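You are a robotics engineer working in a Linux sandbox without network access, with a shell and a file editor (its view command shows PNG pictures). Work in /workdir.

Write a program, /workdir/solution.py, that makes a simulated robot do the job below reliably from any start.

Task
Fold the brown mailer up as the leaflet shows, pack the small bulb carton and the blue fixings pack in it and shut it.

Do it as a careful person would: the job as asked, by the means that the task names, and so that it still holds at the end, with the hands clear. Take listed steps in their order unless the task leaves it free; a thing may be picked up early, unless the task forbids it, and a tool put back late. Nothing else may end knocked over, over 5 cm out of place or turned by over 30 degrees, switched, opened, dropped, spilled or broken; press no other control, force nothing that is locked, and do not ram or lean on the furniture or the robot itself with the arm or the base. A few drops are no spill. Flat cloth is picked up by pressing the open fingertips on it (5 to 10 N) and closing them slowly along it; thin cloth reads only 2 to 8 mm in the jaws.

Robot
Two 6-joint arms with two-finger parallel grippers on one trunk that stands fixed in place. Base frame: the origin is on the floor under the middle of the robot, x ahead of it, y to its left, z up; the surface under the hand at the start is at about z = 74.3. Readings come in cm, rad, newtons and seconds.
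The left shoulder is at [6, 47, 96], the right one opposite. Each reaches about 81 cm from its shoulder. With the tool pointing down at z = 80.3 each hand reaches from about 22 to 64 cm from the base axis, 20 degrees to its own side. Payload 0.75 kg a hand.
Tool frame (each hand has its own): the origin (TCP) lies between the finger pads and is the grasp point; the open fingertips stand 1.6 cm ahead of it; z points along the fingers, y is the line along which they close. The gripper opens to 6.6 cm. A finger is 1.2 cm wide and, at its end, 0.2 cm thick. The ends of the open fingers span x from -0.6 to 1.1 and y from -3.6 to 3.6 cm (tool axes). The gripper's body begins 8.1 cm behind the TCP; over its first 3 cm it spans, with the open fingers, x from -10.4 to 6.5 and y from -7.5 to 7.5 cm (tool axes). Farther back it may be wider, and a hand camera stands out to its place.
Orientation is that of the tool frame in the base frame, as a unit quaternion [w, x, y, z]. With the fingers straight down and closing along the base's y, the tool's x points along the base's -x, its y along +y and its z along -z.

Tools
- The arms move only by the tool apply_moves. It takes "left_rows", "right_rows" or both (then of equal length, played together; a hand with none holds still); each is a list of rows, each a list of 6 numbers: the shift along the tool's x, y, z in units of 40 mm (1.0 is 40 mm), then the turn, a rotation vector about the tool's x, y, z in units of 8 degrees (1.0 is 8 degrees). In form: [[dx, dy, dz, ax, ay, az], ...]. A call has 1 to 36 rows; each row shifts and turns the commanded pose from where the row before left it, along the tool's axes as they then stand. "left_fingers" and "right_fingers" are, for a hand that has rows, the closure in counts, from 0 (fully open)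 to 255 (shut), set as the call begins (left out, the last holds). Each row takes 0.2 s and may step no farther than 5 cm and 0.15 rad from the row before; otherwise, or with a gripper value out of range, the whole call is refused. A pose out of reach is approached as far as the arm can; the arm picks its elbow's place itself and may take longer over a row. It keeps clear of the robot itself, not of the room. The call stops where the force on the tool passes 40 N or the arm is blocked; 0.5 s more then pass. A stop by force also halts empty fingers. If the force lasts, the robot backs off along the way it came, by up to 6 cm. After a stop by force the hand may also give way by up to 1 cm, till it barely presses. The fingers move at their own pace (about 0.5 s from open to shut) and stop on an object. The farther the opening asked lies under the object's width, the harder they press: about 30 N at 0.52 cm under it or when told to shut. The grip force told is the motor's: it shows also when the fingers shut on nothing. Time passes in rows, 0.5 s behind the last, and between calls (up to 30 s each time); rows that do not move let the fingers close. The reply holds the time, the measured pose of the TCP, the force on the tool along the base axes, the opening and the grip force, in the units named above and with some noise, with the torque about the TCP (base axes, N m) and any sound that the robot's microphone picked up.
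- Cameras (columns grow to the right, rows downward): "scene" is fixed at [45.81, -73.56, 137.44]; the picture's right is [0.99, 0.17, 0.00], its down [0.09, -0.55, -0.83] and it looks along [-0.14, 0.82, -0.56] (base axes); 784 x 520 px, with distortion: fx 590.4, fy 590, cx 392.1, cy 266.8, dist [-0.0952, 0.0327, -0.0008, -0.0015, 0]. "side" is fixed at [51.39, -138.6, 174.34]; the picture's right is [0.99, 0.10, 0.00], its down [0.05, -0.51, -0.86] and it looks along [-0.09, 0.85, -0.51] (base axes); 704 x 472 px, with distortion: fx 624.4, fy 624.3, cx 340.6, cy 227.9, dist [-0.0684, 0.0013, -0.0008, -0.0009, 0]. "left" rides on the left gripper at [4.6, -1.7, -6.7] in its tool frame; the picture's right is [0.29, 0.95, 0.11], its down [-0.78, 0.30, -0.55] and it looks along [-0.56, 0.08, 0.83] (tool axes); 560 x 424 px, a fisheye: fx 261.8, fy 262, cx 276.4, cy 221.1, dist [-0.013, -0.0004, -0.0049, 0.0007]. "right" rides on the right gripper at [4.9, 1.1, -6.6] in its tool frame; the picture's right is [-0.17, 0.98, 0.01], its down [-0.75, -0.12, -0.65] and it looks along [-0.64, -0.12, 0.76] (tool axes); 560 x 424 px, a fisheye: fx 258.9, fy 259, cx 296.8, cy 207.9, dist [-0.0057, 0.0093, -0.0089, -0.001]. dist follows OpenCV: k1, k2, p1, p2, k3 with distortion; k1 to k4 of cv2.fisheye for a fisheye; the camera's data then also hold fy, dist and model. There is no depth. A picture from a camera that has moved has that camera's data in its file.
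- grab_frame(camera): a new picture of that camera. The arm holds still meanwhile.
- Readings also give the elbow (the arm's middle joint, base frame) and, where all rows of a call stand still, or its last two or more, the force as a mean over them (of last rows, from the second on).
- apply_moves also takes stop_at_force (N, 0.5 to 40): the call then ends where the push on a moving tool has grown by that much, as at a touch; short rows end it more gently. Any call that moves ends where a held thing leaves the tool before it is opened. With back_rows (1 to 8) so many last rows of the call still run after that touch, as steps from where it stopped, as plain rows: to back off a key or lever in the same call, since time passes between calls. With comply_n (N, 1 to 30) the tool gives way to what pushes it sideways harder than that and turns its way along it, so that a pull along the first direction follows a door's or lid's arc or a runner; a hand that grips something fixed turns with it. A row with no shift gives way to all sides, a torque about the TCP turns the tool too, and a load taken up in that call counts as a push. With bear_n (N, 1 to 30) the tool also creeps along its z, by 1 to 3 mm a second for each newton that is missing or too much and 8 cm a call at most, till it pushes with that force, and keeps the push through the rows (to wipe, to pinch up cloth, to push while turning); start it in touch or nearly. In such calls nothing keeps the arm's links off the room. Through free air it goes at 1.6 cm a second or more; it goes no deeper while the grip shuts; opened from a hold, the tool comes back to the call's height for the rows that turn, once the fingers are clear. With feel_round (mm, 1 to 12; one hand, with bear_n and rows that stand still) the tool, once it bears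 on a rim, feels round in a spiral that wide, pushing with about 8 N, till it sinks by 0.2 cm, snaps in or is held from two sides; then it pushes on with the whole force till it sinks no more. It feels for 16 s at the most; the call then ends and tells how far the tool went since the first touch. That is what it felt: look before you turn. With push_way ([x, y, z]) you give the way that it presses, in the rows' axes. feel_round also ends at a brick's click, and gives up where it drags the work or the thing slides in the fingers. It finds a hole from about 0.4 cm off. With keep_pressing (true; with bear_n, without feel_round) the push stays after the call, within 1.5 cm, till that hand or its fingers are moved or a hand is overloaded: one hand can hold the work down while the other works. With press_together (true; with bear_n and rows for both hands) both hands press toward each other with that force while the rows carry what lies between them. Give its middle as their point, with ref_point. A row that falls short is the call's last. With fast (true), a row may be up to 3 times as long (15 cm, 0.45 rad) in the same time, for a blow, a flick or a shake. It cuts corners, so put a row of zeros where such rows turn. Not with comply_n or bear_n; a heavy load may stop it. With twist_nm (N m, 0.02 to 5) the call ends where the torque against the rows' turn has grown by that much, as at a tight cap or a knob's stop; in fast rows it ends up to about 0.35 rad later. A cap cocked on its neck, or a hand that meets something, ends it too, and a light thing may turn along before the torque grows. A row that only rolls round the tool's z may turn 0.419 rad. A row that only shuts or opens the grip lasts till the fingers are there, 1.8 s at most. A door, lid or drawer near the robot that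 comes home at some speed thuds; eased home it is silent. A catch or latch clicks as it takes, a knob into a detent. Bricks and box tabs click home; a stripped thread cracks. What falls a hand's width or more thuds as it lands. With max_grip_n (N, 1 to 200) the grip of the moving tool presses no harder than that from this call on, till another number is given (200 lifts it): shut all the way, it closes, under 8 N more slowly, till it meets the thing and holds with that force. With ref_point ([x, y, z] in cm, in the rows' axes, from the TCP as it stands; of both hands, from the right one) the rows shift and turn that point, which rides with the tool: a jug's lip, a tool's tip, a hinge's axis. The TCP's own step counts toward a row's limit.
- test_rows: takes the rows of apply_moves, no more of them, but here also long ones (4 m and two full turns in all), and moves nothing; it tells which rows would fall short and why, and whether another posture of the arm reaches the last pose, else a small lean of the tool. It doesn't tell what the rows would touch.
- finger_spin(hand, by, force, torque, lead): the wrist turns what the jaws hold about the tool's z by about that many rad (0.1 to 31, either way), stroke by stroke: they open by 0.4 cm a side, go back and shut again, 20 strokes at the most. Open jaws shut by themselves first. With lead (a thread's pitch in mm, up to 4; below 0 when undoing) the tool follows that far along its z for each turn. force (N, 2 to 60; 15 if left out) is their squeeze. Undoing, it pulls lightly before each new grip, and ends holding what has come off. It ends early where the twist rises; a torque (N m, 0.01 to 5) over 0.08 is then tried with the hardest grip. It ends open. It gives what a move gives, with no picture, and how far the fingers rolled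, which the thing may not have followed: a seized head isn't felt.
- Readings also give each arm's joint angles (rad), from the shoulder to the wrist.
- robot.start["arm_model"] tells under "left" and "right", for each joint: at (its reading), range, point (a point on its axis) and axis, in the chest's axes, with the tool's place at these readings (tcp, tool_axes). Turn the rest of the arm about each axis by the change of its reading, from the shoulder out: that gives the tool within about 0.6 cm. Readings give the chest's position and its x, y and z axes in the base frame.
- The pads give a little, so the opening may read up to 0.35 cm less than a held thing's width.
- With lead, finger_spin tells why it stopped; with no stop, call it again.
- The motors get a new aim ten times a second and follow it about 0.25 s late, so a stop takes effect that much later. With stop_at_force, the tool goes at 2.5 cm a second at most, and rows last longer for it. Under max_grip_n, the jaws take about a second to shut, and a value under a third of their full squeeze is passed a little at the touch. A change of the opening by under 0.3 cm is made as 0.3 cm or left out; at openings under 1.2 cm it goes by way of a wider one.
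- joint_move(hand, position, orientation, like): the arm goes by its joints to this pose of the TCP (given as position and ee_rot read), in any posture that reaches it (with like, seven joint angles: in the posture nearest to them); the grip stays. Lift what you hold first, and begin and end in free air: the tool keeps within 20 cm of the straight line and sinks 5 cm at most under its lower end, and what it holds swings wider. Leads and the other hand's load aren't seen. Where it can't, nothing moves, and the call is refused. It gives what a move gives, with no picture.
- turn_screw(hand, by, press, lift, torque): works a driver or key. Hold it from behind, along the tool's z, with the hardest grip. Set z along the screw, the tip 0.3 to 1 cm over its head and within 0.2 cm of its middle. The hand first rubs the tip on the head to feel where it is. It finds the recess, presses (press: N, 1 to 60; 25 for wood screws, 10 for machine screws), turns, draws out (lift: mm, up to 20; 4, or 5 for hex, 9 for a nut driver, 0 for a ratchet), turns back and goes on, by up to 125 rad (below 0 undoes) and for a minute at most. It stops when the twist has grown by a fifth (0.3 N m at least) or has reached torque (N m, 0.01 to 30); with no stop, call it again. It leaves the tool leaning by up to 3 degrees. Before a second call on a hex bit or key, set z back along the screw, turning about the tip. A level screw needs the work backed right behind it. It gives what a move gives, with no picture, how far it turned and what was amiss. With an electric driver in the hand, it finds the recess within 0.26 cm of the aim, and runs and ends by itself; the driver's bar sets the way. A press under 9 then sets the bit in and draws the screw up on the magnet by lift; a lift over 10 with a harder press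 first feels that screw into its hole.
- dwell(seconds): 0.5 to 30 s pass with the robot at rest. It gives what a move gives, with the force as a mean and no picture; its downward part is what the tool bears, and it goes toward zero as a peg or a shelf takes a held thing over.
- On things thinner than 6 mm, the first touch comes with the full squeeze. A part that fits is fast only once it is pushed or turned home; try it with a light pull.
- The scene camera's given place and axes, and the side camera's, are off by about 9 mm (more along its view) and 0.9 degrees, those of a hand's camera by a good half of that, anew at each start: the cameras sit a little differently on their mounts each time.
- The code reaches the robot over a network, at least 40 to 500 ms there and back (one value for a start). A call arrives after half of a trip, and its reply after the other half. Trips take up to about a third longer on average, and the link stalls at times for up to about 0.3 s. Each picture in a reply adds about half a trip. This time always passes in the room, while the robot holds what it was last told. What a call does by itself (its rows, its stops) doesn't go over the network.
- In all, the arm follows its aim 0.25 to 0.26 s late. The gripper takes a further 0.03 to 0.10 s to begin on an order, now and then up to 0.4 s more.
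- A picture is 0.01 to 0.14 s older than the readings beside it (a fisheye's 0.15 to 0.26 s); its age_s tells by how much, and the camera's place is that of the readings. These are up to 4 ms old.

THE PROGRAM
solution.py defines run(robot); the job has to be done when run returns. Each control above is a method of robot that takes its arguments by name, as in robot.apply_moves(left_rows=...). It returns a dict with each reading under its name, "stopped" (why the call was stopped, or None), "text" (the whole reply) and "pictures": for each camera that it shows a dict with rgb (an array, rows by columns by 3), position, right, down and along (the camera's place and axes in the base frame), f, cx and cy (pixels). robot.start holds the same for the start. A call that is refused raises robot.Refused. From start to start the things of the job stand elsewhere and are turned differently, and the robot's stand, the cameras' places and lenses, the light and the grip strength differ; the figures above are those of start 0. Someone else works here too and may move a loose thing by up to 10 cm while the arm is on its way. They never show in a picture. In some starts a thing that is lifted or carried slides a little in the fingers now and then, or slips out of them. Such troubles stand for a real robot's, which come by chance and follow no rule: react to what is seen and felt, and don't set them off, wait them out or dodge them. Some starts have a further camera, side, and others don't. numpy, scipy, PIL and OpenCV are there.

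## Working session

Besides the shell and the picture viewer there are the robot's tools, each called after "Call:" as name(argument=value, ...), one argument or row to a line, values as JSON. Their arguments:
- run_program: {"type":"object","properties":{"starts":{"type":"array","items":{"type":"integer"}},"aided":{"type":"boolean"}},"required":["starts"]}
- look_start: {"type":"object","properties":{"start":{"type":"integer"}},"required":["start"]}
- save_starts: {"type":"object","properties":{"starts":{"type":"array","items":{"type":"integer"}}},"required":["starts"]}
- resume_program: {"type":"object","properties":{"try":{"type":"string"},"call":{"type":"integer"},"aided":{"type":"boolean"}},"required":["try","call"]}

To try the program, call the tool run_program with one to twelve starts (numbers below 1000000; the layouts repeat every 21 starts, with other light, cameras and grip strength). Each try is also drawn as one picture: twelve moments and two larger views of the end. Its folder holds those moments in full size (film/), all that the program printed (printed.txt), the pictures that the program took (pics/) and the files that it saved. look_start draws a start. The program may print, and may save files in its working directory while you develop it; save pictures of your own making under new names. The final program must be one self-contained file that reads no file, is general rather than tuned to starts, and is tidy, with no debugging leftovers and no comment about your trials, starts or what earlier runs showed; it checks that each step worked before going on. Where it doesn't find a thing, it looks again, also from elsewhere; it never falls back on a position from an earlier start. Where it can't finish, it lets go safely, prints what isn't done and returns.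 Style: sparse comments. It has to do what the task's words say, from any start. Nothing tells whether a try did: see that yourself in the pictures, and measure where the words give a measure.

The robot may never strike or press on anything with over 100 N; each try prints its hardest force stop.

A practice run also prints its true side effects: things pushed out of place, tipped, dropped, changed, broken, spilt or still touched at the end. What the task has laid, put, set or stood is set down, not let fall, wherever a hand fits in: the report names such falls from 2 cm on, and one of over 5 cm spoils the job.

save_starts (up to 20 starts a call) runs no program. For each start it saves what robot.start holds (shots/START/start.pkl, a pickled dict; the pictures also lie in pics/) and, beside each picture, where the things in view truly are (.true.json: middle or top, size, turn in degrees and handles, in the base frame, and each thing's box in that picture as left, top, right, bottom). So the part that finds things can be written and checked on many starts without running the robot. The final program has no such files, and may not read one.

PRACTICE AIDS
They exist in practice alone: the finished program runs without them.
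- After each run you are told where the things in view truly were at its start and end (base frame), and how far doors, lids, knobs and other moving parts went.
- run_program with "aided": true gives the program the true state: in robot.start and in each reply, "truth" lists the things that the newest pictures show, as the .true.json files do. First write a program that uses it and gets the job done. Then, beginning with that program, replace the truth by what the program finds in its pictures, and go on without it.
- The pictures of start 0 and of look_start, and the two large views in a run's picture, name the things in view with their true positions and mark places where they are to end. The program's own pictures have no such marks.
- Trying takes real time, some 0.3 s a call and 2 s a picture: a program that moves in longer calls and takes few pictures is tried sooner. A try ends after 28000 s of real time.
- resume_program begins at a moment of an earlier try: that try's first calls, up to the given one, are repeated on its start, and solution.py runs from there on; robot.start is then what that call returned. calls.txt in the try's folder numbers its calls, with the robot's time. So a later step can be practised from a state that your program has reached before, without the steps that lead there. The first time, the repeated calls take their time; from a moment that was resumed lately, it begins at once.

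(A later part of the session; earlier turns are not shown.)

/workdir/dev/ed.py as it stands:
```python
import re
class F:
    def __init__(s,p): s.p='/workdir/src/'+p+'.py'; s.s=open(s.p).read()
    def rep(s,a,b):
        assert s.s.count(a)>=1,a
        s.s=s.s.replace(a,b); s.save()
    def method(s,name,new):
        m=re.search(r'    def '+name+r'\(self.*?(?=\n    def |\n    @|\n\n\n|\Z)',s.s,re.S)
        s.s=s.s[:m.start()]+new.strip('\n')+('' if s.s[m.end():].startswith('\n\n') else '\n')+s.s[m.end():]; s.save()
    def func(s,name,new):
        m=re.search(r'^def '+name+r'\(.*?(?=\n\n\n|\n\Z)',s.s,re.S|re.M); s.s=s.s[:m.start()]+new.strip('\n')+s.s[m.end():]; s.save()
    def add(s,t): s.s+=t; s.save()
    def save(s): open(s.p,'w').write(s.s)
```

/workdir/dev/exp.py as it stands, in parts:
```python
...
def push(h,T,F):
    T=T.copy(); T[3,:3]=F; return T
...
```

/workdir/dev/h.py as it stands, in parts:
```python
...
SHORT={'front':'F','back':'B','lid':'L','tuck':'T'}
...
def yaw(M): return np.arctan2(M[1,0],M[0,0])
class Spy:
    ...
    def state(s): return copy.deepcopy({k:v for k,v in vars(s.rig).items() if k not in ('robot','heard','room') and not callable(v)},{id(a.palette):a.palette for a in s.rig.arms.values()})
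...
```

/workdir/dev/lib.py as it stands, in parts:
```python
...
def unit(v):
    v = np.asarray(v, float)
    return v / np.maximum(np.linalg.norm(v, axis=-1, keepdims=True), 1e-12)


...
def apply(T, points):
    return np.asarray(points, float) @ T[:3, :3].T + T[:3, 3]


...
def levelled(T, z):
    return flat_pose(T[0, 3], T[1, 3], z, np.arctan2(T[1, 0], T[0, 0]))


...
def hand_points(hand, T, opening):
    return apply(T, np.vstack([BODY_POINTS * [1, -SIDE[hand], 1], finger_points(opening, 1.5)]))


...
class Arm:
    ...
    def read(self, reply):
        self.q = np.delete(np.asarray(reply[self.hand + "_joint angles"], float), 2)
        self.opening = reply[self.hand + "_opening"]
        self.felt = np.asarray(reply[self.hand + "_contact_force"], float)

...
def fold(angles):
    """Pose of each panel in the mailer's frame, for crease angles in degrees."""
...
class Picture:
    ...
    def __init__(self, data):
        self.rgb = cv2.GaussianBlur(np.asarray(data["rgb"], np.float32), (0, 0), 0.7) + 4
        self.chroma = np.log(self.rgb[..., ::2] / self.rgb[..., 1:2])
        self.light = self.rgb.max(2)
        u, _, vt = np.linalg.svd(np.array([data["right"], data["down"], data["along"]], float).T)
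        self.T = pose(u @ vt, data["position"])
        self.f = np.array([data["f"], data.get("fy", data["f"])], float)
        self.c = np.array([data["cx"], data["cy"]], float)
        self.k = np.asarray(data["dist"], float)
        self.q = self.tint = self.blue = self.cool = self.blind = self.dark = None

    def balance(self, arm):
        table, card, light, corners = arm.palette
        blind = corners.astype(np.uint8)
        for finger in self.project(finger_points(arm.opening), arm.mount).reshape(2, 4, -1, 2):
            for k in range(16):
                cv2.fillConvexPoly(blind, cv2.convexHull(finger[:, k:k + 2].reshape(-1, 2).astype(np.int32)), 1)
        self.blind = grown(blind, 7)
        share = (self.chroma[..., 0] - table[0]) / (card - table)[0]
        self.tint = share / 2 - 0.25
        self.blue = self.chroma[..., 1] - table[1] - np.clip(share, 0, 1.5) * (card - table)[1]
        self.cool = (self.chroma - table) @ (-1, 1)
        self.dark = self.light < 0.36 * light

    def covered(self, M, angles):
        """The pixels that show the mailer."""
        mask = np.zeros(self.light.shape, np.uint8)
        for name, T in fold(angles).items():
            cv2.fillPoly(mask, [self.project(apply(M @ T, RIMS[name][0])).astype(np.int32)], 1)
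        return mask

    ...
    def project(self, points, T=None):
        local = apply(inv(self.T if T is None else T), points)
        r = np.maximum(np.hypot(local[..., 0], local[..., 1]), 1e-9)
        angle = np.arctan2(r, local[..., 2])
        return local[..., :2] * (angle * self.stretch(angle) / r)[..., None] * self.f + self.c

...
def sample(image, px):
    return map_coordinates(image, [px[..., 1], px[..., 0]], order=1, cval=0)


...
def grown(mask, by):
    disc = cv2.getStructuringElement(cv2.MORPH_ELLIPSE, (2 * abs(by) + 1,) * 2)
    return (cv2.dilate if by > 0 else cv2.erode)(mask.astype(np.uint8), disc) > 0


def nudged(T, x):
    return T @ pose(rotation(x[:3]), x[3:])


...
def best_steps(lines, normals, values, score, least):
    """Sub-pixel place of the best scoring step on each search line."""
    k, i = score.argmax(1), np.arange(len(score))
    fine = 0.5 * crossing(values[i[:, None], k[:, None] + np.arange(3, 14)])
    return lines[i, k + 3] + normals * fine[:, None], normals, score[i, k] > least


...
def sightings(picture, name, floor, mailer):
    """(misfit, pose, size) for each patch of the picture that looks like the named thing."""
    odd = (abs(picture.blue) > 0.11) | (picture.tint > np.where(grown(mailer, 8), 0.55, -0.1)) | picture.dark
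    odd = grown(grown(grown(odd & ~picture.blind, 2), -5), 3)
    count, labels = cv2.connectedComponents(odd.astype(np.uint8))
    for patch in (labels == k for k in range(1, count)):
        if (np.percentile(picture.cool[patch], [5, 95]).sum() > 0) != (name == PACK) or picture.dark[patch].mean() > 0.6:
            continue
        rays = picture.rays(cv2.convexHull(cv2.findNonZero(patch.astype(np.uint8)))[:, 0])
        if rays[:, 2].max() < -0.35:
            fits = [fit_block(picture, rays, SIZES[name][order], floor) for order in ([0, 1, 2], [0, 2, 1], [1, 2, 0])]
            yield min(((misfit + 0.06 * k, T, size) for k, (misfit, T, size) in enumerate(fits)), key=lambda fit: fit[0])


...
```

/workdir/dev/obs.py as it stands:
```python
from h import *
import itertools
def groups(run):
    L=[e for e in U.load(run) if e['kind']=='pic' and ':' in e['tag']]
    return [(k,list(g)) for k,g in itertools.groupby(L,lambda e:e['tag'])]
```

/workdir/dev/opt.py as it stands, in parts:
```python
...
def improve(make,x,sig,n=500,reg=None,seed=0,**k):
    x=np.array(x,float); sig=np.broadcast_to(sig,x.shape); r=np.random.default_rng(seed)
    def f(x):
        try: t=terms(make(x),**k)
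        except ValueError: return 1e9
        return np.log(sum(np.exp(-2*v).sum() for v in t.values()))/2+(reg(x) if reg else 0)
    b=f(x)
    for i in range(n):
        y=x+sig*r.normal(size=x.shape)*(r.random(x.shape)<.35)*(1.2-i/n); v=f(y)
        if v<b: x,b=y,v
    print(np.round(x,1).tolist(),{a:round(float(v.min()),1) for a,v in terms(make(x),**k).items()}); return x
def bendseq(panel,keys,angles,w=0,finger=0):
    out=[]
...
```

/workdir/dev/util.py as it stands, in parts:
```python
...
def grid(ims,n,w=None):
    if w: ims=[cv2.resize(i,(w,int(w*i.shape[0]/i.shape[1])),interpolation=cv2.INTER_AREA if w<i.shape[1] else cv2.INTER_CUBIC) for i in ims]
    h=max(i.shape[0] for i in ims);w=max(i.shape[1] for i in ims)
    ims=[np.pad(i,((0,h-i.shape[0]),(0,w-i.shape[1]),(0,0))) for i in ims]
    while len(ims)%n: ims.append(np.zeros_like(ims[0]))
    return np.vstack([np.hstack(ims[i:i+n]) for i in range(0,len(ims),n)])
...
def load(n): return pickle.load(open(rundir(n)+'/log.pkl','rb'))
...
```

View /workdir/tmp/a.png

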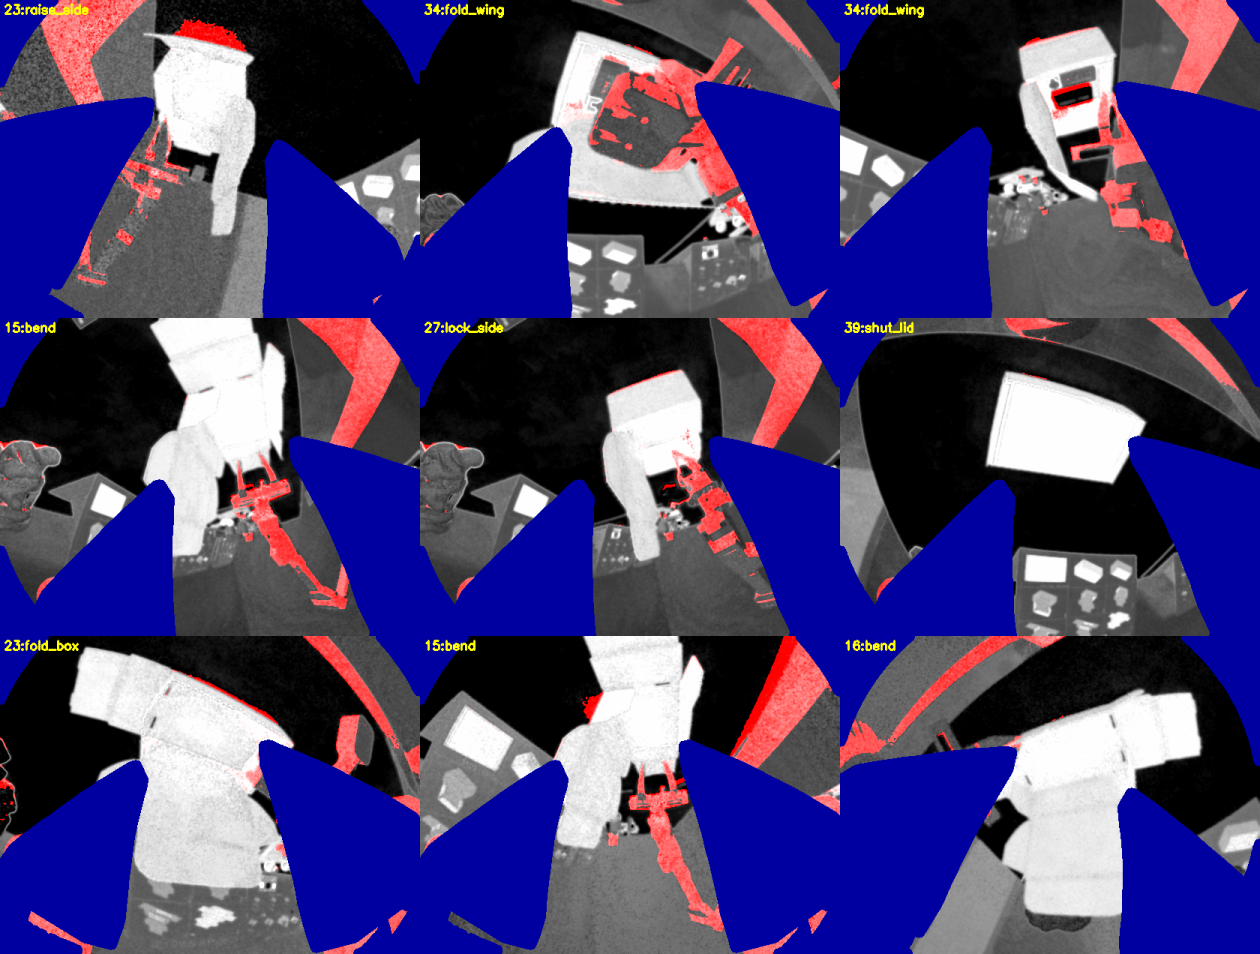

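```bash
cd /workdir && python3 - <<'E'
import sys; sys.path.insert(0,'dev')
from ed import F
f=F('30_vision')
f.rep("self.q = self.tint = self.blue = self.cool = self.blind = self.dark = None","self.q = self.tint = self.blue = self.cool = self.brown = self.blind = self.dark = None")
f.rep("""        self.dark = self.light < 0.36 * light
""","""        self.dark = self.light < 0.36 * light
        self.brown = np.clip(np.min([4 * self.tint, 0.85 - 5 * self.blue, 3.2 - 4 * self.tint], 0), -1, 1)

    def hide(self, points):
        \"\"\"Marks the pixels behind something that spans these points as blind.\"\"\"
        hull = cv2.convexHull(self.project(points).astype(np.int32))
        self.blind = self.blind | grown(cv2.fillConvexPoly(np.zeros(self.blind.shape, np.uint8), hull, 1), 4)
""")
E
cat > src/35_track.py <<'E'
# Following the mailer as it is folded

def panel_map():
    """The number of the panel at each square mm of the blank."""
    numbers = np.full((600, 600), -1, np.int32)
    for k, outline in enumerate(OUTLINES.values()):
        cv2.fillPoly(numbers, [np.round(10 * outline[:, ::-1] + 300).astype(np.int32)], k)
    return numbers


PANEL_AT = panel_map()
RIM, RIM_OUT = map(np.vstack, zip(*RIMS.values()))
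RIM_PANEL = np.repeat(np.arange(len(PANELS)), [len(points) for points, _ in RIMS.values()])


def stance(M, x):
    """Poses of all panels for a state: a turn and a shift away from M, and the crease angles."""
    return nudged(M, x[:6]) @ np.array(list(fold(dict(zip(CREASES, x[6:]))).values()))


def carried(frames, points):
    return np.einsum("nij,nj->ni", frames[:, :3, :3], points) + frames[:, :3, 3]


def depths(picture, frames, px):
    """How far the nearest panel is at each pixel."""
    rays, nearest = picture.rays(px), np.full(len(px), np.inf)
    for k, T in enumerate(frames):
        eye, ways = apply(inv(T), picture.T[:3, 3]), rays @ T[:3, :3]
        far = (CARD / 2 - eye[2]) / (ways[:, 2] + 1e-9)
        u, v = np.clip(10 * (eye + far[:, None] * ways)[:, :2] + 300.5, 0, 599).astype(int).T
        nearest = np.where((far > 0) & (PANEL_AT[u, v] == k), np.minimum(nearest, far), nearest)
    return nearest


def contour(picture, frames):
    """The rim as the camera sees it: points, pixels, outward normals, and the free depth behind (0 if hidden)."""
    own = frames[RIM_PANEL]
    eye = np.array([apply(inv(T), picture.T[:3, 3]) for T in frames])[RIM_PANEL] - RIM
    points = RIM - np.outer(np.sign(eye[:, 2] * (eye * RIM_OUT).sum(1)), CARD / 2 * Z)
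    middle, px, ahead = [picture.project(carried(own, p)) for p in (RIM, points, points + 0.05 * np.cross(Z, RIM_OUT))]
    normals = unit((ahead - px)[:, ::-1] * (-1, 1)) * np.sign(eye[:, 2:])
    far = np.linalg.norm(eye, axis=1)
    seen = (depths(picture, frames, middle) > far - 0.5) & (sample(~picture.blind * 1.0, px) > 0.9)
    behind = np.minimum(depths(picture, frames, px + normals), depths(picture, frames, px + 5 * normals)) - far
    return points, px, normals, np.where(seen, behind, 0)


def card_borders(picture, px, normals, reach):
    """Where the brown ends along each normal."""
    steps = np.arange(-reach - 4, reach + 4.1, 0.5)
    lines = px[:, None] + normals[:, None] * steps[:, None]
    brown, clear = sample(picture.brown, lines), sample(~picture.blind * 1.0, lines) > 0.9
    ok = (brown[:, 2:-14] > 0.15) & (brown[:, 14:-2] < 0) & clear[:, :-16] & clear[:, 16:]
    score = (brown[:, 5:-11] - brown[:, 11:-5]) * ok * (1 - 0.6 * np.abs(steps[8:-8]) / reach)
    return best_steps(lines, normals, brown, score, 0.12)


def overlap(pictures, frames):
    """Brown less other pixels that the panels cover, in pictures a third of the size."""
    points, total = carried(frames[RIM_PANEL[::2]], RIM[::2]), 0.0
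    for picture, brown in pictures:
        mask = np.zeros(brown.shape, np.uint8)
        px = np.round((picture.project(points) - 1) * 16 / 3).astype(np.int32)
        for k in range(len(PANELS)):
            cv2.fillPoly(mask, [px[RIM_PANEL[::2] == k]], 1, shift=4)
        total += np.vdot(mask, brown)
    return total


def rough_state(pictures, M, x, steps):
    """Climbs from a state to the one nearby whose panels cover the brown best."""
    small = [(p, cv2.resize(np.clip(2 * p.brown - 0.3, -1, 1) * ~p.blind, None, fx=1 / 3, fy=1 / 3,
                            interpolation=cv2.INTER_AREA)) for p in pictures]
    best = overlap(small, stance(M, x))
    for scale in 4, 2, 1, 0.5:
        for _ in range(6):
            before = best
            for step in np.diag(scale * steps)[steps > 0]:
                for trial in x + step, x - step:
                    score = overlap(small, stance(M, trial))
                    if score > best + 12:
                        best, x = score, trial
            if best == before:
                break
    return best, x


def fine_state(pictures, M, x, prior, spread):
    """Lays the model's outline on the borders of the brown; also gives the share of it that was found."""
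    for reach in 20, 12, 8, 5, 3:
        frames = stance(M, x)
        trials = [stance(M, x + step) for step in np.diag(0.01 * spread)]
        slopes, gaps, count = [], [], 1
        for picture in pictures:
            points, px, normals, behind = contour(picture, frames)
            free = np.flatnonzero(np.isinf(behind))
            found, _, ok = card_borders(picture, px[free], normals[free], reach)
            k, count = free[ok], count + len(free)
            moved = picture.project(np.array([carried(T[RIM_PANEL[k]], points[k]) for T in trials]))
            slopes.append(100 * ((moved - px[k]) * normals[k]).sum(2).T)
            gaps.append(((found[ok] - px[k]) * normals[k]).sum(1))
        slopes, gaps, change = np.vstack(slopes), np.concatenate(gaps), np.zeros(len(x))
        for scale in np.array([1, 0.5, 0.3, 0.3]) * reach:
            weighted = slopes.T * 0.1 / (1 + ((gaps - slopes @ change) / scale) ** 2)
            change = np.linalg.solve(weighted @ slopes + np.eye(len(x)), weighted @ gaps + (prior - x) / spread)
        x = x + change * spread
    return np.sum(np.abs(gaps - slopes @ change) < 2) / count, x


def follow(pictures, M, angles, expected):
    """The mailer's pose and crease angles after a step that should have changed some of them, and the fit's share."""
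    changed = np.array([name in expected for name in CREASES])
    spread = np.r_[0.01, 0.01, 0.2, 3, 3, 0.1, np.where(changed, 15, 2)]
    steps = np.r_[0, 0, 0.05, 0.8, 0.8, 0, 6.0 * changed]
    hoped, old = [np.r_[np.zeros(6), [state[name] for name in CREASES]] for state in ({**angles, **expected}, angles)]
    fits = [fine_state(pictures, M, hoped, hoped, spread)]
    for start in [hoped, old][:1 + changed.any()]:
        x = rough_state(pictures, M, start, steps)[1]
        fits.append(fine_state(pictures, M, x, x, spread))
    print([round(f[0],2) for f in fits],end=' ')
    share, x = max(fits, key=lambda fit: fit[0] + 0.01 * (fit is fits[0]))
    return levelled(nudged(M, x[:6]), M[2, 3]), dict(zip(CREASES, x[6:])), share
E
dev/build; cat > dev/t_fo.py <<'E'
from obs import *
def pics(g):
    P=[]
    for e in g:
        p=picture(e); o=e['state']['arms'][OTHER[e['cam']]]
        if o.push.any():
            H=hand_points(o.hand,o.pose,o.opening); p.hide(H[:len(BODY_POINTS)]); p.hide(H[len(BODY_POINTS):])
        P.append(p)
    return P
def draw(P,M,ang):
    ims=[]
    for p in P:
        im=np.clip(p.rgb*1.3,0,255).astype(np.uint8); im[p.blind]//=2
        _,px,n,b=contour(p,stance(M,np.r_[np.zeros(6),[ang[k] for k in CREASES]]))
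        for q,d in zip(px,b):
            if d>.7: cv2.circle(im,tuple(np.round(q).astype(int)),1,(255,255,0) if np.isinf(d) else (0,255,255),-1)
        ims.append(im)
    return ims
if __name__=='__main__':
  for run in sys.argv[1].split(','):
    G=groups(run); ang=None; print('==',run)
    for k,g in G:
        e=g[-1]; t=time.process_time(); M=e['state']['M']
        if ang is None: ang=dict(e['before'])
        else: ang.update({n:v for n,v in e['before'].items() if v!=last[n]})
        last=e['ang']; P=pics(g)
        M,ang,share=follow(P,M,ang,e['expect']); D=inv(e['G']@e['Mt'])@M; fresh=set().union(*[x['fresh'] for x in g])
        print(k,f"{D[0,3]:.1f} {D[1,3]:.1f} {deg(yaw(D)):.1f}",*[f"{SHORT[n]} {ang[n]:.0f}/{e['ang'][n]:.0f}" for n in CREASES if n in fresh and (n in e['expect'] or abs(ang[n]-e['ang'][n])>3.5)],f't{time.process_time()-t:.0f}')
E
cd dev; python3 t_fo.py 50.10
```

```text
== 50.10
[np.float64(0.94), np.float64(0.94)] 1:place -0.1 -0.1 0.1 t0
[np.float64(0.94), np.float64(0.94)] 2:place -0.1 -0.2 0.2 t0
[np.float64(0.9), np.float64(0.9), np.float64(0.9)] 3:pry -0.1 -0.1 0.1 li 8/9 t0
[np.float64(0.96), np.float64(0.96), np.float64(0.96)] 4:pry -0.0 -0.1 0.1 ri 11/11 t0
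[np.float64(0.92), np.float64(0.92), np.float64(0.92)] 5:pry -0.1 -0.2 -0.1 lbe 12/14 t0
[np.float64(0.84), np.float64(0.83), np.float64(0.84)] 6:lift_back -0.1 -0.1 0.0 B 44/42 lbe 5/7 t0
[np.float64(0.77), np.float64(0.77), np.float64(0.77)] 7:bend -0.2 -0.1 0.1 B 76/76 lbe 5/-3 t0
[np.float64(0.75), np.float64(0.75), np.float64(0.75)] 8:bend -0.3 -0.1 0.1 B 82/82 lbe 4/-3 rbe -0/-6 t0
[np.float64(0.9), np.float64(0.9)] 9:place 0.0 0.0 0.1 lbe 1/-3 t0
[np.float64(0.91), np.float64(0.91)] 10:place -0.0 -0.1 -0.0 t0
[np.float64(0.91), np.float64(0.91), np.float64(0.91)] 11:pry -0.1 -0.0 0.1 F 10/10 t0
[np.float64(0.89), np.float64(0.89), np.float64(0.89)] 12:bend -0.3 -0.0 0.1 F 80/76 lfe 3/-3 rfe 1/-3 t0
[np.float64(0.83), np.float64(0.83), np.float64(0.83)] 13:bend -0.2 -0.0 -0.0 F 88/86 lfe 3/-12 rfe 0/-12 t0
[np.float64(0.87), np.float64(0.87)] 14:place -0.2 -0.1 -0.1 lfe 2/-12 rfe -3/-12 t0
[np.float64(0.79), np.float64(0.78), np.float64(0.79)] 15:bend -0.2 -0.1 0.1 lfe 2/-12 rbe 83/80 rfe -5/-12 t0
[np.float64(0.85), np.float64(0.85), np.float64(0.85)] 16:bend -0.2 -0.1 0.5 F 85/80 lfe 1/-12 rfe 88/80 t0
[np.float64(0.85), np.float64(0.85)] 17:fold_box -0.3 -0.1 -0.2 lfe 0/-12 rfe 88/80 t0
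[np.float64(0.84), np.float64(0.85), np.float64(0.84)] 18:bend -0.3 -0.1 -0.2 lbe 86/86 lfe -0/-12 rfe 88/80 t0
[np.float64(0.92), np.float64(0.92), np.float64(0.92)] 19:bend -0.4 -0.1 -0.6 lfe 90/79 rfe 88/80 t0
[np.float64(0.92), np.float64(0.92), np.float64(0.92)] 20:bend -0.2 -0.2 -0.2 B 81/82 lfe 90/79 rfe 88/80 t0
[np.float64(0.89), np.float64(0.89), np.float64(0.89)] 21:bend -0.3 -0.1 -0.3 B 81/82 lfe 90/79 rfe 88/80 t0
[np.float64(0.93), np.float64(0.93), np.float64(0.93)] 22:bend -0.3 -0.2 -0.2 B 81/82 lfe 90/79 rfe 88/80 t0
[np.float64(0.9), np.float64(0.9), np.float64(0.9)] 23:raise_side -0.4 -0.2 0.0 F 91/88 lfe 90/82 rfe 88/80 t0
[np.float64(0.85), np.float64(0.84), np.float64(0.82)] 24:lock_side -0.3 -0.2 0.1 F 91/88 lt 85/80 li 95/99 rfe 88/80 t0
[np.float64(0.87), np.float64(0.87)] 25:fold_box -0.2 0.1 -0.0 li 95/99 rfe 88/80 t0
[np.float64(0.87), np.float64(0.87), np.float64(0.87)] 26:raise_side -0.2 0.1 0.2 rfe 88/83 t0
[np.float64(0.87), np.float64(0.88), np.float64(0.87)] 27:lock_side -0.2 0.4 0.0 rt 81/79 ri 95/100 t0
[np.float64(0.85), np.float64(0.85)] 28:fold_box -0.3 -0.1 -0.2 rbe 81/90 ri 95/100 t0
[np.float64(0.9), np.float64(0.9)] 29:pack -0.1 0.0 0.1 rbe 82/90 ri 95/100 t0
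[np.float64(0.86), np.float64(0.86)] 30:pack -0.3 -0.2 -0.3 rbe 82/90 ri 95/100 t0
[np.float64(0.95), np.float64(0.95)] 31:shut_box -0.1 0.1 -0.3 ri 95/100 t0
[np.float64(0.94), np.float64(0.94), np.float64(0.94)] 32:fold_tuck -0.1 0.1 0.0 T 51/53 ri 95/100 t0
[np.float64(0.97), np.float64(0.97)] 33:shut_box -0.0 0.2 -0.4 ri 95/100 t0
[np.float64(0.8), np.float64(0.8), np.float64(0.96)] 34:fold_wing -0.0 0.1 -0.4 ri 95/100 t0
[np.float64(0.89), np.float64(0.89), np.float64(0.91)] 35:fold_wing -0.1 0.1 -0.1 T 46/42 lo 93/90 ri 95/100 t0
[np.float64(0.94), np.float64(0.94), np.float64(0.8)] 36:fold_wing -0.0 0.1 -0.4 lo 94/90 ri 95/100 t0
[np.float64(0.88), np.float64(0.88)] 37:shut_box -0.2 -0.1 -0.1 rbe 85/90 rw 85/89 ri 95/100 t0
[np.float64(0.91), np.float64(0.91)] 38:shut_box -0.1 -0.2 0.2 rbe 85/90 ri 95/100 t0
[np.float64(0.93), np.float64(0.93), np.float64(0.93)] 39:fold_wing -0.2 -0.2 -0.1 rbe 85/90 ri 95/100 t0
[np.float64(0.89), np.float64(0.89)] 40:shut_box -0.1 0.1 0.6 rbe 85/90 ri 95/100 t0
[np.float64(0.94), np.float64(0.95), np.float64(0.95)] 41:shut_lid -0.1 0.0 -0.1 L 89/91 T 86/88 lw 85/89 rbe 85/90 rw 85/89 ri 95/100 t0
```

```bash
cd /workdir && sed -i "s/print(\[round(f\[0\],2) for f in fits\],end=' ')/print(*[round(100*f[0]) for f in fits],end=' | ')/" src/35_track.py && dev/build && cd dev && python3 - <<'E'
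from t_fo import *
ims=[]
for run,i in (('50.10',15),('50.10',18),('50.8',27)):
    k,g=groups(run)[i]; e=g[-1]; P=pics(g)[-2:]
    for im in draw(P,e['G']@e['Mt'],e['ang']): ims.append(cv2.resize(im[0:330,90:470],None,fx=1.5,fy=1.5,interpolation=cv2.INTER_CUBIC))
U.save('a',U.grid(ims[::2]+ims[1::2],3))
E
```

```text
(no output)
```

View /workdir/tmp/a.png

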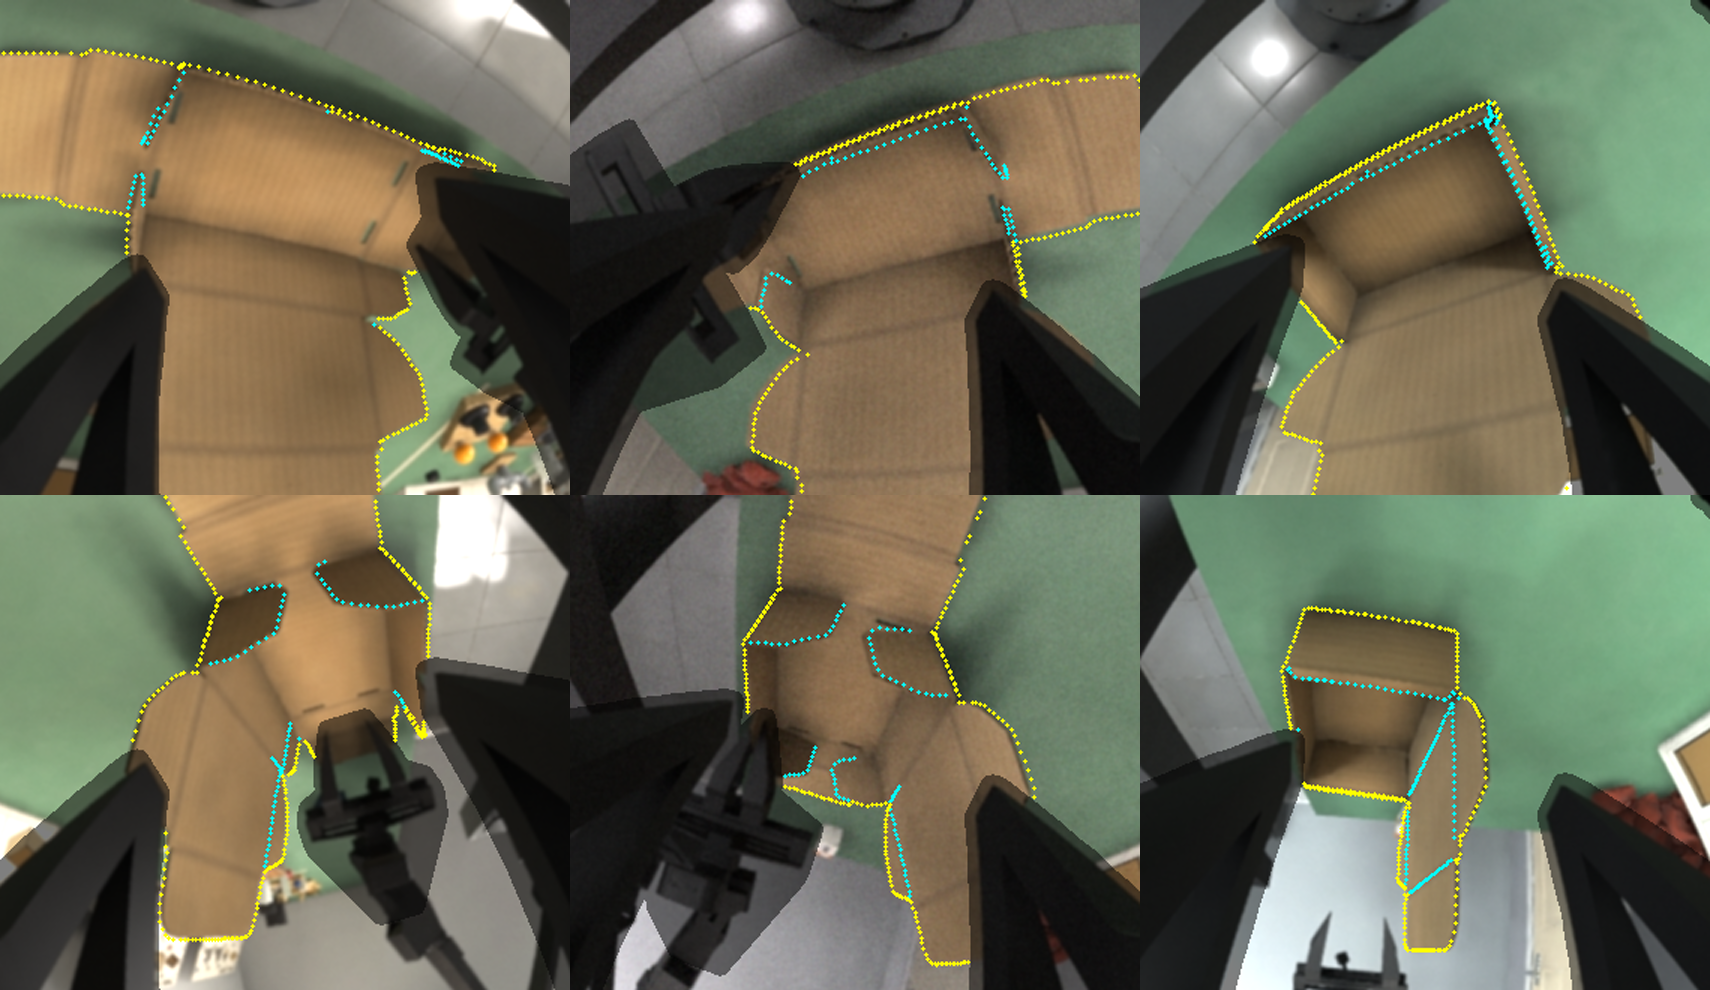

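```bash
cd /workdir/dev && cat > t_ear.py <<'E'
from t_fo import *
A=np.arange(-10,121,2.)
def scan(P,M,ang,name):
    out=[]
    for a in A:
        fr=stance(M,np.r_[np.zeros(6),[{**ang,name:a}[k] for k in CREASES]]); row=[]
        for p in P:
            _,px,n,b=contour(p,fr); k=(RIM_PANEL==list(PANELS).index(name))&(b>.3)&(np.abs(RIM[:,1])>9.3)
            lg=np.log(p.light); d=np.clip(sample(lg,px[k]+1.5*n[k])-sample(lg,px[k]-1.5*n[k]),-.15,.15)
            row+=[d.sum()/np.sqrt(k.sum()+5),(np.abs(d)-.03).sum()/np.sqrt(k.sum()+5)]
        out.append(row)
    return np.array(out)
for run in sys.argv[1].split(','):
    for k,g in groups(run):
        e=g[-1]; n=[n for n in e['expect'] if 'ear' in n and 'bend' in k]
        if not n: continue
        P=pics(g); M,ang,share=follow(P,e['state']['M'],e['before'],e['expect']); S=scan(P,M,ang,n[0])
        print(run,SHORT[n[0]],round(e['ang'][n[0]]),'fit',round(ang[n[0]]),*[f'{A[c.argmax()]:.0f}({c.max():.2f}/{c[abs(A-A[c.argmax()])>15].max():.2f})' for c in S.T])
E
python3 t_ear.py 50.10,50.8,50.0,50.11
```

```text
83 83 83 | 50.10 rbe 80 fit 82 96(0.40/0.20) 84(0.45/0.22) 84(0.64/0.24) 84(0.51/0.19)
88 88 87 | 50.10 rfe 80 fit 88 80(0.61/0.36) 80(0.48/0.26) 82(0.55/0.21) 82(0.43/0.21)
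90 90 90 | 50.10 lbe 86 fit 86 86(0.36/0.11) 88(0.48/0.14) 92(0.34/0.26) 90(0.41/0.22)
93 93 92 | 50.10 lfe 79 fit 90 80(0.36/0.11) 82(0.36/0.24) 88(0.18/0.17) 88(0.34/0.19)
78 78 78 | 50.8 rbe 80 fit 82 96(0.36/0.24) 84(0.51/0.22) 80(0.57/0.16) 80(0.45/0.19)
66 66 65 | 50.8 rfe 83 fit 90 84(0.49/0.35) 84(0.46/0.28) 92(0.49/0.24) 92(0.38/0.17)
93 93 91 | 50.8 lbe 83 fit 85 84(0.60/0.27) 84(0.48/0.26) 86(0.36/0.24) 86(0.42/0.24)
94 94 94 | 50.8 lfe 81 fit 88 -8(0.23/0.21) 82(0.37/0.21) 18(0.22/0.15) 82(0.29/0.18)
83 83 83 | 50.0 rbe 77 fit 78 96(0.39/0.14) 80(0.45/0.32) 76(0.64/0.18) 76(0.51/0.21)
78 78 77 | 50.0 rfe 83 fit 86 84(0.54/0.39) 84(0.52/0.28) 80(0.49/0.23) 82(0.44/0.28)
83 83 83 | 50.0 lbe 80 fit 83 82(0.56/0.26) 82(0.44/0.28) 80(0.50/0.22) 82(0.42/0.24)
86 86 87 | 50.0 lfe 85 fit 90 88(0.29/0.17) 88(0.37/0.24) 20(0.13/0.11) 86(0.21/0.19)
91 91 91 | 50.11 rbe 76 fit 76 96(0.40/0.28) 74(0.42/0.37) 74(0.64/0.18) 74(0.51/0.24)
91 91 91 | 50.11 rfe 78 fit 88 78(0.55/0.33) 78(0.44/0.24) 78(0.49/0.22) 82(0.41/0.21)
89 89 89 | 50.11 lbe 84 fit 87 84(0.61/0.12) 84(0.47/0.21) 94(0.32/0.27) 94(0.45/0.20)
89 89 89 | 50.11 lfe 76 fit 89 78(0.36/0.30) 78(0.37/0.21) 84(0.28/0.24) 82(0.42/0.22)
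```

```bash
cd /workdir && python3 - <<'E'
import sys; sys.path.insert(0,'dev')
from ed import F
f=F('35_track')
f.func('fine_state','''
def fine_state(pictures, M, start, spread):
    """Lays the model's outline on the borders of the brown; also gives the share of it that was found."""
    x = start
    for reach in 20, 12, 8, 6, 4:
        frames = stance(M, x)
        trials = [stance(M, x + step) for step in np.diag(0.01 * spread)]
        slopes, gaps, count = [], [], 1
        for picture, own in zip(pictures, np.eye(len(pictures))):
            points, px, normals, behind = contour(picture, frames)
            free = np.flatnonzero(np.isinf(behind))
            found, _, ok = card_borders(picture, px[free], normals[free], reach)
            k, count = free[ok], count + len(free)
            moved = picture.project(np.array([carried(T[RIM_PANEL[k]], points[k]) for T in trials]))
            camera = np.kron(own, np.c_[normals[k], np.full(len(k), GROW)]) * SHIFT
            slopes.append(np.c_[100 * ((moved - px[k]) * normals[k]).sum(2).T, camera])
            gaps.append(((found[ok] - px[k]) * normals[k]).sum(1))
        slopes, gaps = np.vstack(slopes), np.concatenate(gaps)
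        change, prior = np.zeros(slopes.shape[1]), np.r_[(start - x) / spread, np.zeros(3 * len(pictures))]
        for scale in np.array([1, 0.5, 0.25, 0.25]) * reach:
            weighted = slopes.T * 0.2 / (1 + ((gaps - slopes @ change) / scale) ** 2)
            change = np.linalg.solve(weighted @ slopes + np.eye(len(change)), weighted @ gaps + prior)
        x = x + change[:len(x)] * spread
    global LAST; LAST=np.r_[x[[0,1]]*57,x[5],change[len(x):]]
    return np.sum(np.abs(gaps - slopes @ change) < 2) / count, x
''')
f.rep('PANEL_AT = panel_map()','GROW, SHIFT = 0.7, 0.7\nPANEL_AT = panel_map()')
f.func('follow','''
def ear_angle(pictures, M, x, name):
    """A folded ear has only card behind it, so it is found by the change of brightness at its rim."""
    def contrast(angle):
        frames, total = stance(M, np.r_[x[:5 + number], angle, x[6 + number:]]), 0.0
        for picture in pictures:
            _, px, normals, behind = contour(picture, frames)
            k = (RIM_PANEL == number) & (behind > 0.3) & (abs(RIM[:, 1]) > 9.3)
            out, within = [sample(picture.light, px[k] + by * normals[k]) + 1 for by in (1.5, -1.5)]
            total += (np.minimum(abs(np.log(out / within)), 0.15) - 0.03).sum() / np.sqrt(k.sum() + 5)
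        return total

    number = list(PANELS).index(name)
    return max(range(44, 116, 2), key=contrast) - 1.0


def follow(pictures, M, angles, expected):
    """The mailer's pose and crease angles after a step that should have changed some of them, and the fit's share."""
    changed = np.array([name in expected for name in CREASES])
    loose = [6 if "ear" in name and angles[name] < 30 else 2 for name in CREASES]
    spread = np.r_[0.005, 0.005, 0.2, 3, 3, 0.07, np.where(changed, 15, loose)]
    steps = np.r_[0, 0, 0.05, 0.8, 0.8, 0, 6.0 * changed]
    hoped, old = [np.r_[np.zeros(6), [state[name] for name in CREASES]] for state in ({**angles, **expected}, angles)]
    starts = [hoped] + [rough_state(pictures, M, x, steps) for x in [hoped, old][:1 + changed.any()]]
    fits = [fine_state(pictures, M, x, spread) for x in starts]
    share, x = max(fits, key=lambda fit: fit[0] + 0.015 * (fit is fits[0]))
    found = dict(zip(CREASES, x[6:]))
    found.update({name: ear_angle(pictures, M, x, name) for name in expected if "ear" in name and found[name] > 50})
    return levelled(nudged(M, x[:6]), M[2, 3]), found, share
''')
f.rep("    return best, x\n","    return x\n")
E
dev/build; cd dev; python3 - <<'E'
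s=open('t_fo.py').read()
s=s[:s.index("if __name__")]+'''
if __name__=='__main__':
  exec(os.environ.get('SET',''),vars(lib)); lim=float(sys.argv[2]) if len(sys.argv)>2 else 5
  for run in sys.argv[1].split(','):
    G=groups(run); ang=None; E=[]; prev={}
    for k,g in G:
        e=g[-1]; M=e['state']['M']
        if ang is None: ang=dict(e['before'])
        else: ang.update({n:v for n,v in e['before'].items() if v!=last[n]})
        last=e['ang']; P=pics(g); ex=dict(e['expect'])
        if 'lock' in k: h=e['cam']; ex.update({h+' top':80,h+' inner':100}); ang.update({h+' back ear':90,h+' front ear':90})
        M,ang,share=follow(P,M,ang,ex); D=inv(e['G']@e['Mt'])@M; fresh=set().union(*[x['fresh'] for x in g])
        E.append([D[0,3],D[1,3],deg(yaw(D)),ang['front']-e['ang']['front'],ang['back']-e['ang']['back'],share])
        bad=[f"{SHORT[n]} {ang[n]:.0f}/{e['ang'][n]:.0f}" for n in CREASES if n in fresh and abs(ang[n]-e['ang'][n])>lim and abs(ang[n]-e['ang'][n]-prev.get(n,0))>2]
        prev={n:ang[n]-e['ang'][n] for n in CREASES}
        if lim<50 and (bad or share<.8 or np.abs(D[:2,3]).max()>.4): print(k,f"{share:.2f} {D[0,3]:.1f} {D[1,3]:.1f} {deg(yaw(D)):.1f}",*bad)
    print('==',run,np.mean(E[:11],0),np.mean(E[11:],0),np.std(E,0))
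'''
open('t_fo.py','w').write(s)
E
time python3 t_fo.py 50.10,50.8,50.0,50.11
```

```text
27:lock_side 0.90 -0.2 0.4 0.1 rt 72/79
41:shut_lid 0.97 -0.1 -0.0 -0.1 L 99/91 T 66/88 lw 81/89
== 50.10 [-0.09 -0.07  0.08 -1.    0.79  0.93] [-0.15 -0.01 -0.02  0.54 -0.15  0.94] [0.08 0.15 0.13 1.31 0.74 0.03]
25:fold_box 0.90 -0.3 0.1 0.1 lt 72/78
39:shut_lid 0.97 -0.2 0.1 -0.1 L 86/91 lw 82/89
== 50.8 [-0.07  0.08 -0.02  0.08  0.52  0.94] [-0.15  0.04  0.11  0.57 -0.23  0.92] [0.13 0.09 0.21 0.64 0.61 0.03]
11:bend 0.82 -0.0 -0.0 -0.2 lfe -7/-13
14:bend 0.79 -0.1 0.2 -0.1
23:lock_side 0.93 -0.2 -0.2 -0.5 li 74/46
24:lock_side 0.95 -0.2 -0.1 -0.4 li 77/42
== 50.0 [-0.06 -0.01 -0.22  0.88  0.87  0.93] [-0.14 -0.08 -0.41  1.07  0.12  0.91] [0.08 0.1  0.17 0.68 0.69 0.05]
24:raise_side 0.84 -0.1 0.4 -0.2 rt 2/27
== 50.11 [-0.12 -0.01  0.13  0.77  0.62  0.92] [-0.12  0.07 -0.05  0.02 -0.24  0.89] [0.05 0.13 0.13 0.57 0.61 0.04]
real	0m48.646s
user	0m48.297s
sys	0m0.297s
```

```bash
cd /workdir/dev && cat > t_in.py <<'E'
from t_fo import *
ims=[]
for run in sys.argv[1].split(','):
    L=U.load(run)
    for k,g in groups(run):
        if 'pack' not in k: continue
        close=[e for e in L if e['kind']=='pic' and e['n']<g[0]['n']][-1]
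        for e in (close,g[1]):
            p=picture(e); M=e['G']@e['Mt']; cov=p.covered(M,e['ang'])
            for name in SIZES:
                t=e['items'][name]; c=apply(inv(e['Mt']),t['centre'])
                if abs(c[1])<9: print(run,k,e['n'],name[-4:],c.round(1),*[(round(float(f[0]),2),apply(inv(M),f[1][:3,3]).round(1)) for f in sightings(p,name,M[2,3]+CARD,cov) if np.linalg.norm(apply(inv(M),f[1][:3,3]))<9 and f[0]<1])
            im=np.clip(p.rgb*1.3,0,255).astype(np.uint8)
            odd = (abs(p.blue) > 0.11) | (p.tint > np.where(grown(cov, 8), 0.55, -0.1)) | p.dark
            odd = grown(grown(grown(odd & ~p.blind, 2), -5), 3); im[odd&~grown(odd,-1)]=(255,0,255); ims.append(im)
U.save('a',U.grid(ims[:8],4,420))
E
python3 t_in.py 50.10,50.8
```

```text
50.10 29:pack 522 rton [ 0.2 -3.7  1.9]
50.10 29:pack 527 rton [ 0.2 -3.7  1.9]
50.10 30:pack 549 rton [ 0.2 -3.7  1.9]
50.10 30:pack 549 pack [0.3 3.3 1.2]
50.10 30:pack 554 rton [ 0.2 -3.7  1.9]
50.10 30:pack 554 pack [0.3 3.3 1.2]
50.8 29:pack 552 rton [ 0.4 -3.6  1.9] (0.7, array([1.1, 8.5, 2.4]))
50.8 29:pack 557 rton [ 0.4 -3.6  1.9] (0.53, array([ 1.5, -4.2,  1.9]))
50.8 30:pack 575 rton [ 0.3 -3.7  1.9] (0.96, array([2.7, 3.3, 5.4]))
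50.8 30:pack 575 pack [0.7 3.3 1.2]
50.8 30:pack 580 rton [ 0.3 -3.7  1.9] (0.61, array([1.7, 4.6, 2.1])) (0.35, array([ 0.5, -4.2,  2. ]))
50.8 30:pack 580 pack [0.6 3.3 1.2]
```

View /workdir/tmp/a.png

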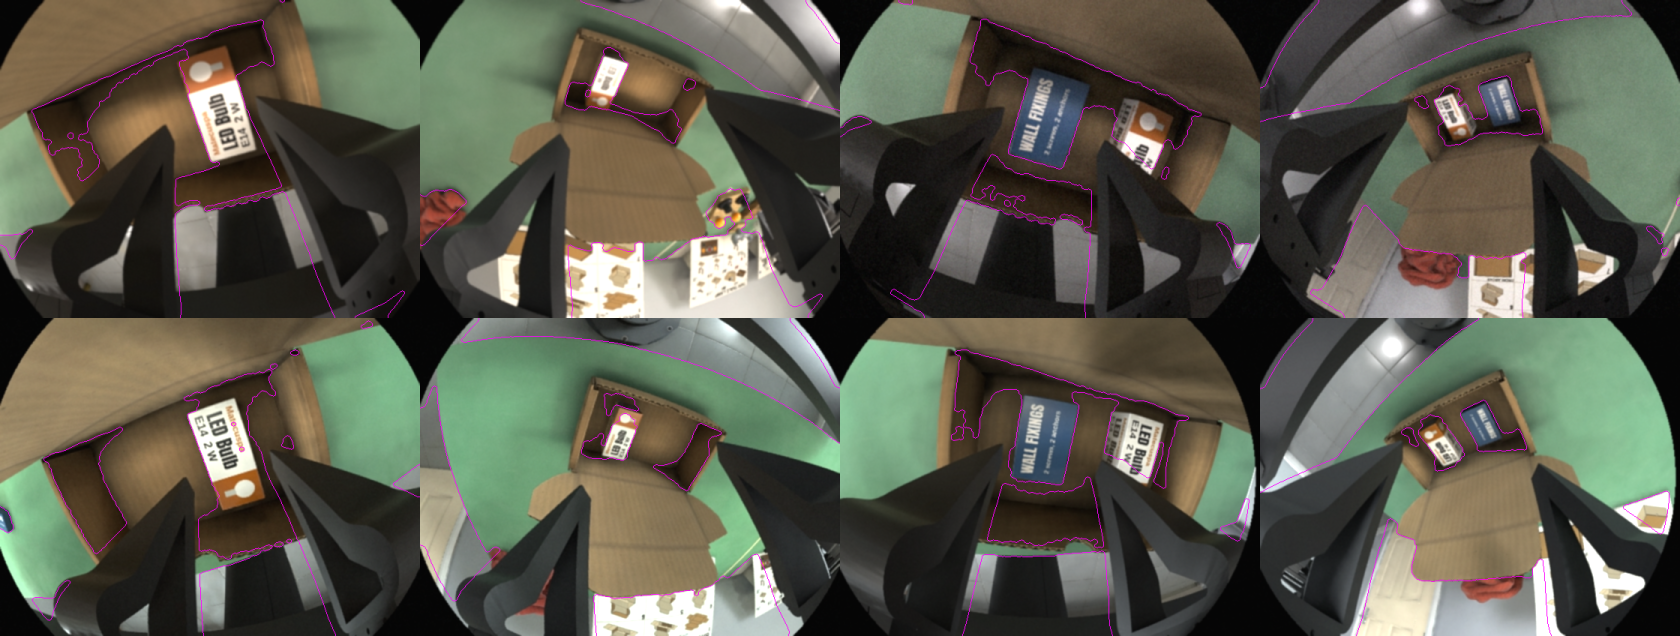

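```bash
cd /workdir && python3 - <<'E'
import sys; sys.path.insert(0,'dev')
from ed import F
f=F('33_items')
f.rep("""    odd = (abs(picture.blue) > 0.11) | (picture.tint > np.where(grown(mailer, 8), 0.55, -0.1)) | picture.dark
""","""    odd = np.where(grown(mailer, 8), (picture.blue > 0.13) | (picture.tint > 0.5) & (picture.shade > 0.6),
                   (abs(picture.blue) > 0.11) | (picture.tint > -0.1) | picture.dark)
""")
f=F('30_vision')
f.rep("        self.dark = self.light < 0.36 * light\n","        self.shade = self.light / light\n        self.dark = self.shade < 0.36\n")
f.rep("self.blind = self.dark = None","self.blind = self.shade = self.dark = None")
E
dev/build; cd dev; python3 t_in.py 50.10,50.8
```

```text
50.10 29:pack 522 rton [ 0.2 -3.7  1.9] (0.05, array([ 0.1, -3.8,  1.8]))
50.10 29:pack 527 rton [ 0.2 -3.7  1.9] (0.16, array([ 0.3, -3.4,  1.8]))
50.10 30:pack 549 rton [ 0.2 -3.7  1.9] (0.4, array([ 1.6, -4. ,  1.5]))
50.10 30:pack 549 pack [0.3 3.3 1.2] (0.07, array([0.2, 3.2, 1.2]))
50.10 30:pack 554 rton [ 0.2 -3.7  1.9] (0.27, array([ 0.2, -4.3,  1.8]))
50.10 30:pack 554 pack [0.3 3.3 1.2] (0.12, array([0.2, 3. , 1.2]))
50.8 29:pack 552 rton [ 0.4 -3.6  1.9] (0.08, array([ 0.2, -3.6,  1.8]))
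50.8 29:pack 557 rton [ 0.4 -3.6  1.9] (0.82, array([-1.7, -3.1,  0.9])) (0.36, array([ 1.8, -2.9,  1.5]))
50.8 30:pack 575 rton [ 0.3 -3.7  1.9] (0.35, array([ 1.8, -3.9,  1.6]))
50.8 30:pack 575 pack [0.7 3.3 1.2] (0.1, array([0.6, 3.3, 1.1]))
50.8 30:pack 580 rton [ 0.3 -3.7  1.9] (0.26, array([ 1.1, -4.1,  1.7]))
50.8 30:pack 580 pack [0.6 3.3 1.2] (0.1, array([0.7, 3.1, 1.1]))
```

Call:
save_starts(
  starts=[21,22,23,24,25,26,27,28,29,30,31,32,33,34,35,36,37,38,39,40],
)

```text
shots/21: start.pkl, pics/000_scene.true.json, pics/000_right.true.json, pics/000_left.true.json, pics/000_side.true.json
shots/22: start.pkl, pics/000_scene.true.json, pics/000_right.true.json, pics/000_left.true.json, pics/000_side.true.json
shots/23: start.pkl, pics/000_scene.true.json, pics/000_right.true.json, pics/000_left.true.json, pics/000_side.true.json
shots/24: start.pkl, pics/000_scene.true.json, pics/000_right.true.json, pics/000_left.true.json, pics/000_side.true.json
shots/25: start.pkl, pics/000_scene.true.json, pics/000_right.true.json, pics/000_left.true.json, pics/000_side.true.json
shots/26: start.pkl, pics/000_scene.true.json, pics/000_right.true.json, pics/000_left.true.json, pics/000_side.true.json
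shots/27: start.pkl, pics/000_scene.true.json, pics/000_right.true.json, pics/000_left.true.json, pics/000_side.true.json
shots/28: start.pkl, pics/000_scene.true.json, pics/000_right.true.json, pics/000_left.true.json, pics/000_side.true.json
shots/29: start.pkl, pics/000_scene.true.json, pics/000_right.true.json, pics/000_left.true.json, pics/000_side.true.json
shots/30: start.pkl, pics/000_scene.true.json, pics/000_right.true.json, pics/000_left.true.json, pics/000_side.true.json
shots/31: start.pkl, pics/000_scene.true.json, pics/000_right.true.json, pics/000_left.true.json, pics/000_side.true.json
shots/32: start.pkl, pics/000_scene.true.json, pics/000_right.true.json, pics/000_left.true.json, pics/000_side.true.json
shots/33: start.pkl, pics/000_scene.true.json, pics/000_right.true.json, pics/000_left.true.json, pics/000_side.true.json
shots/34: start.pkl, pics/000_scene.true.json, pics/000_right.true.json, pics/000_left.true.json, pics/000_side.true.json
shots/35: start.pkl, pics/000_scene.true.json, pics/000_right.true.json, pics/000_left.true.json, pics/000_side.true.json
shots/36: start.pkl, pics/000_scene.true.json, pics/000_right.true.json, pics/000_left.true.json, pics/000_side.true.json
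shots/37: start.pkl, pics/000_scene.true.json, pics/000_right.true.json, pics/000_left.true.json, pics/000_side.true.json
shots/38: start.pkl, pics/000_scene.true.json, pics/000_right.true.json, pics/000_left.true.json, pics/000_side.true.json
shots/39: start.pkl, pics/000_scene.true.json, pics/000_right.true.json, pics/000_left.true.json, pics/000_side.true.json
shots/40: start.pkl, pics/000_scene.true.json, pics/000_right.true.json, pics/000_left.true.json, pics/000_side.true.json
```

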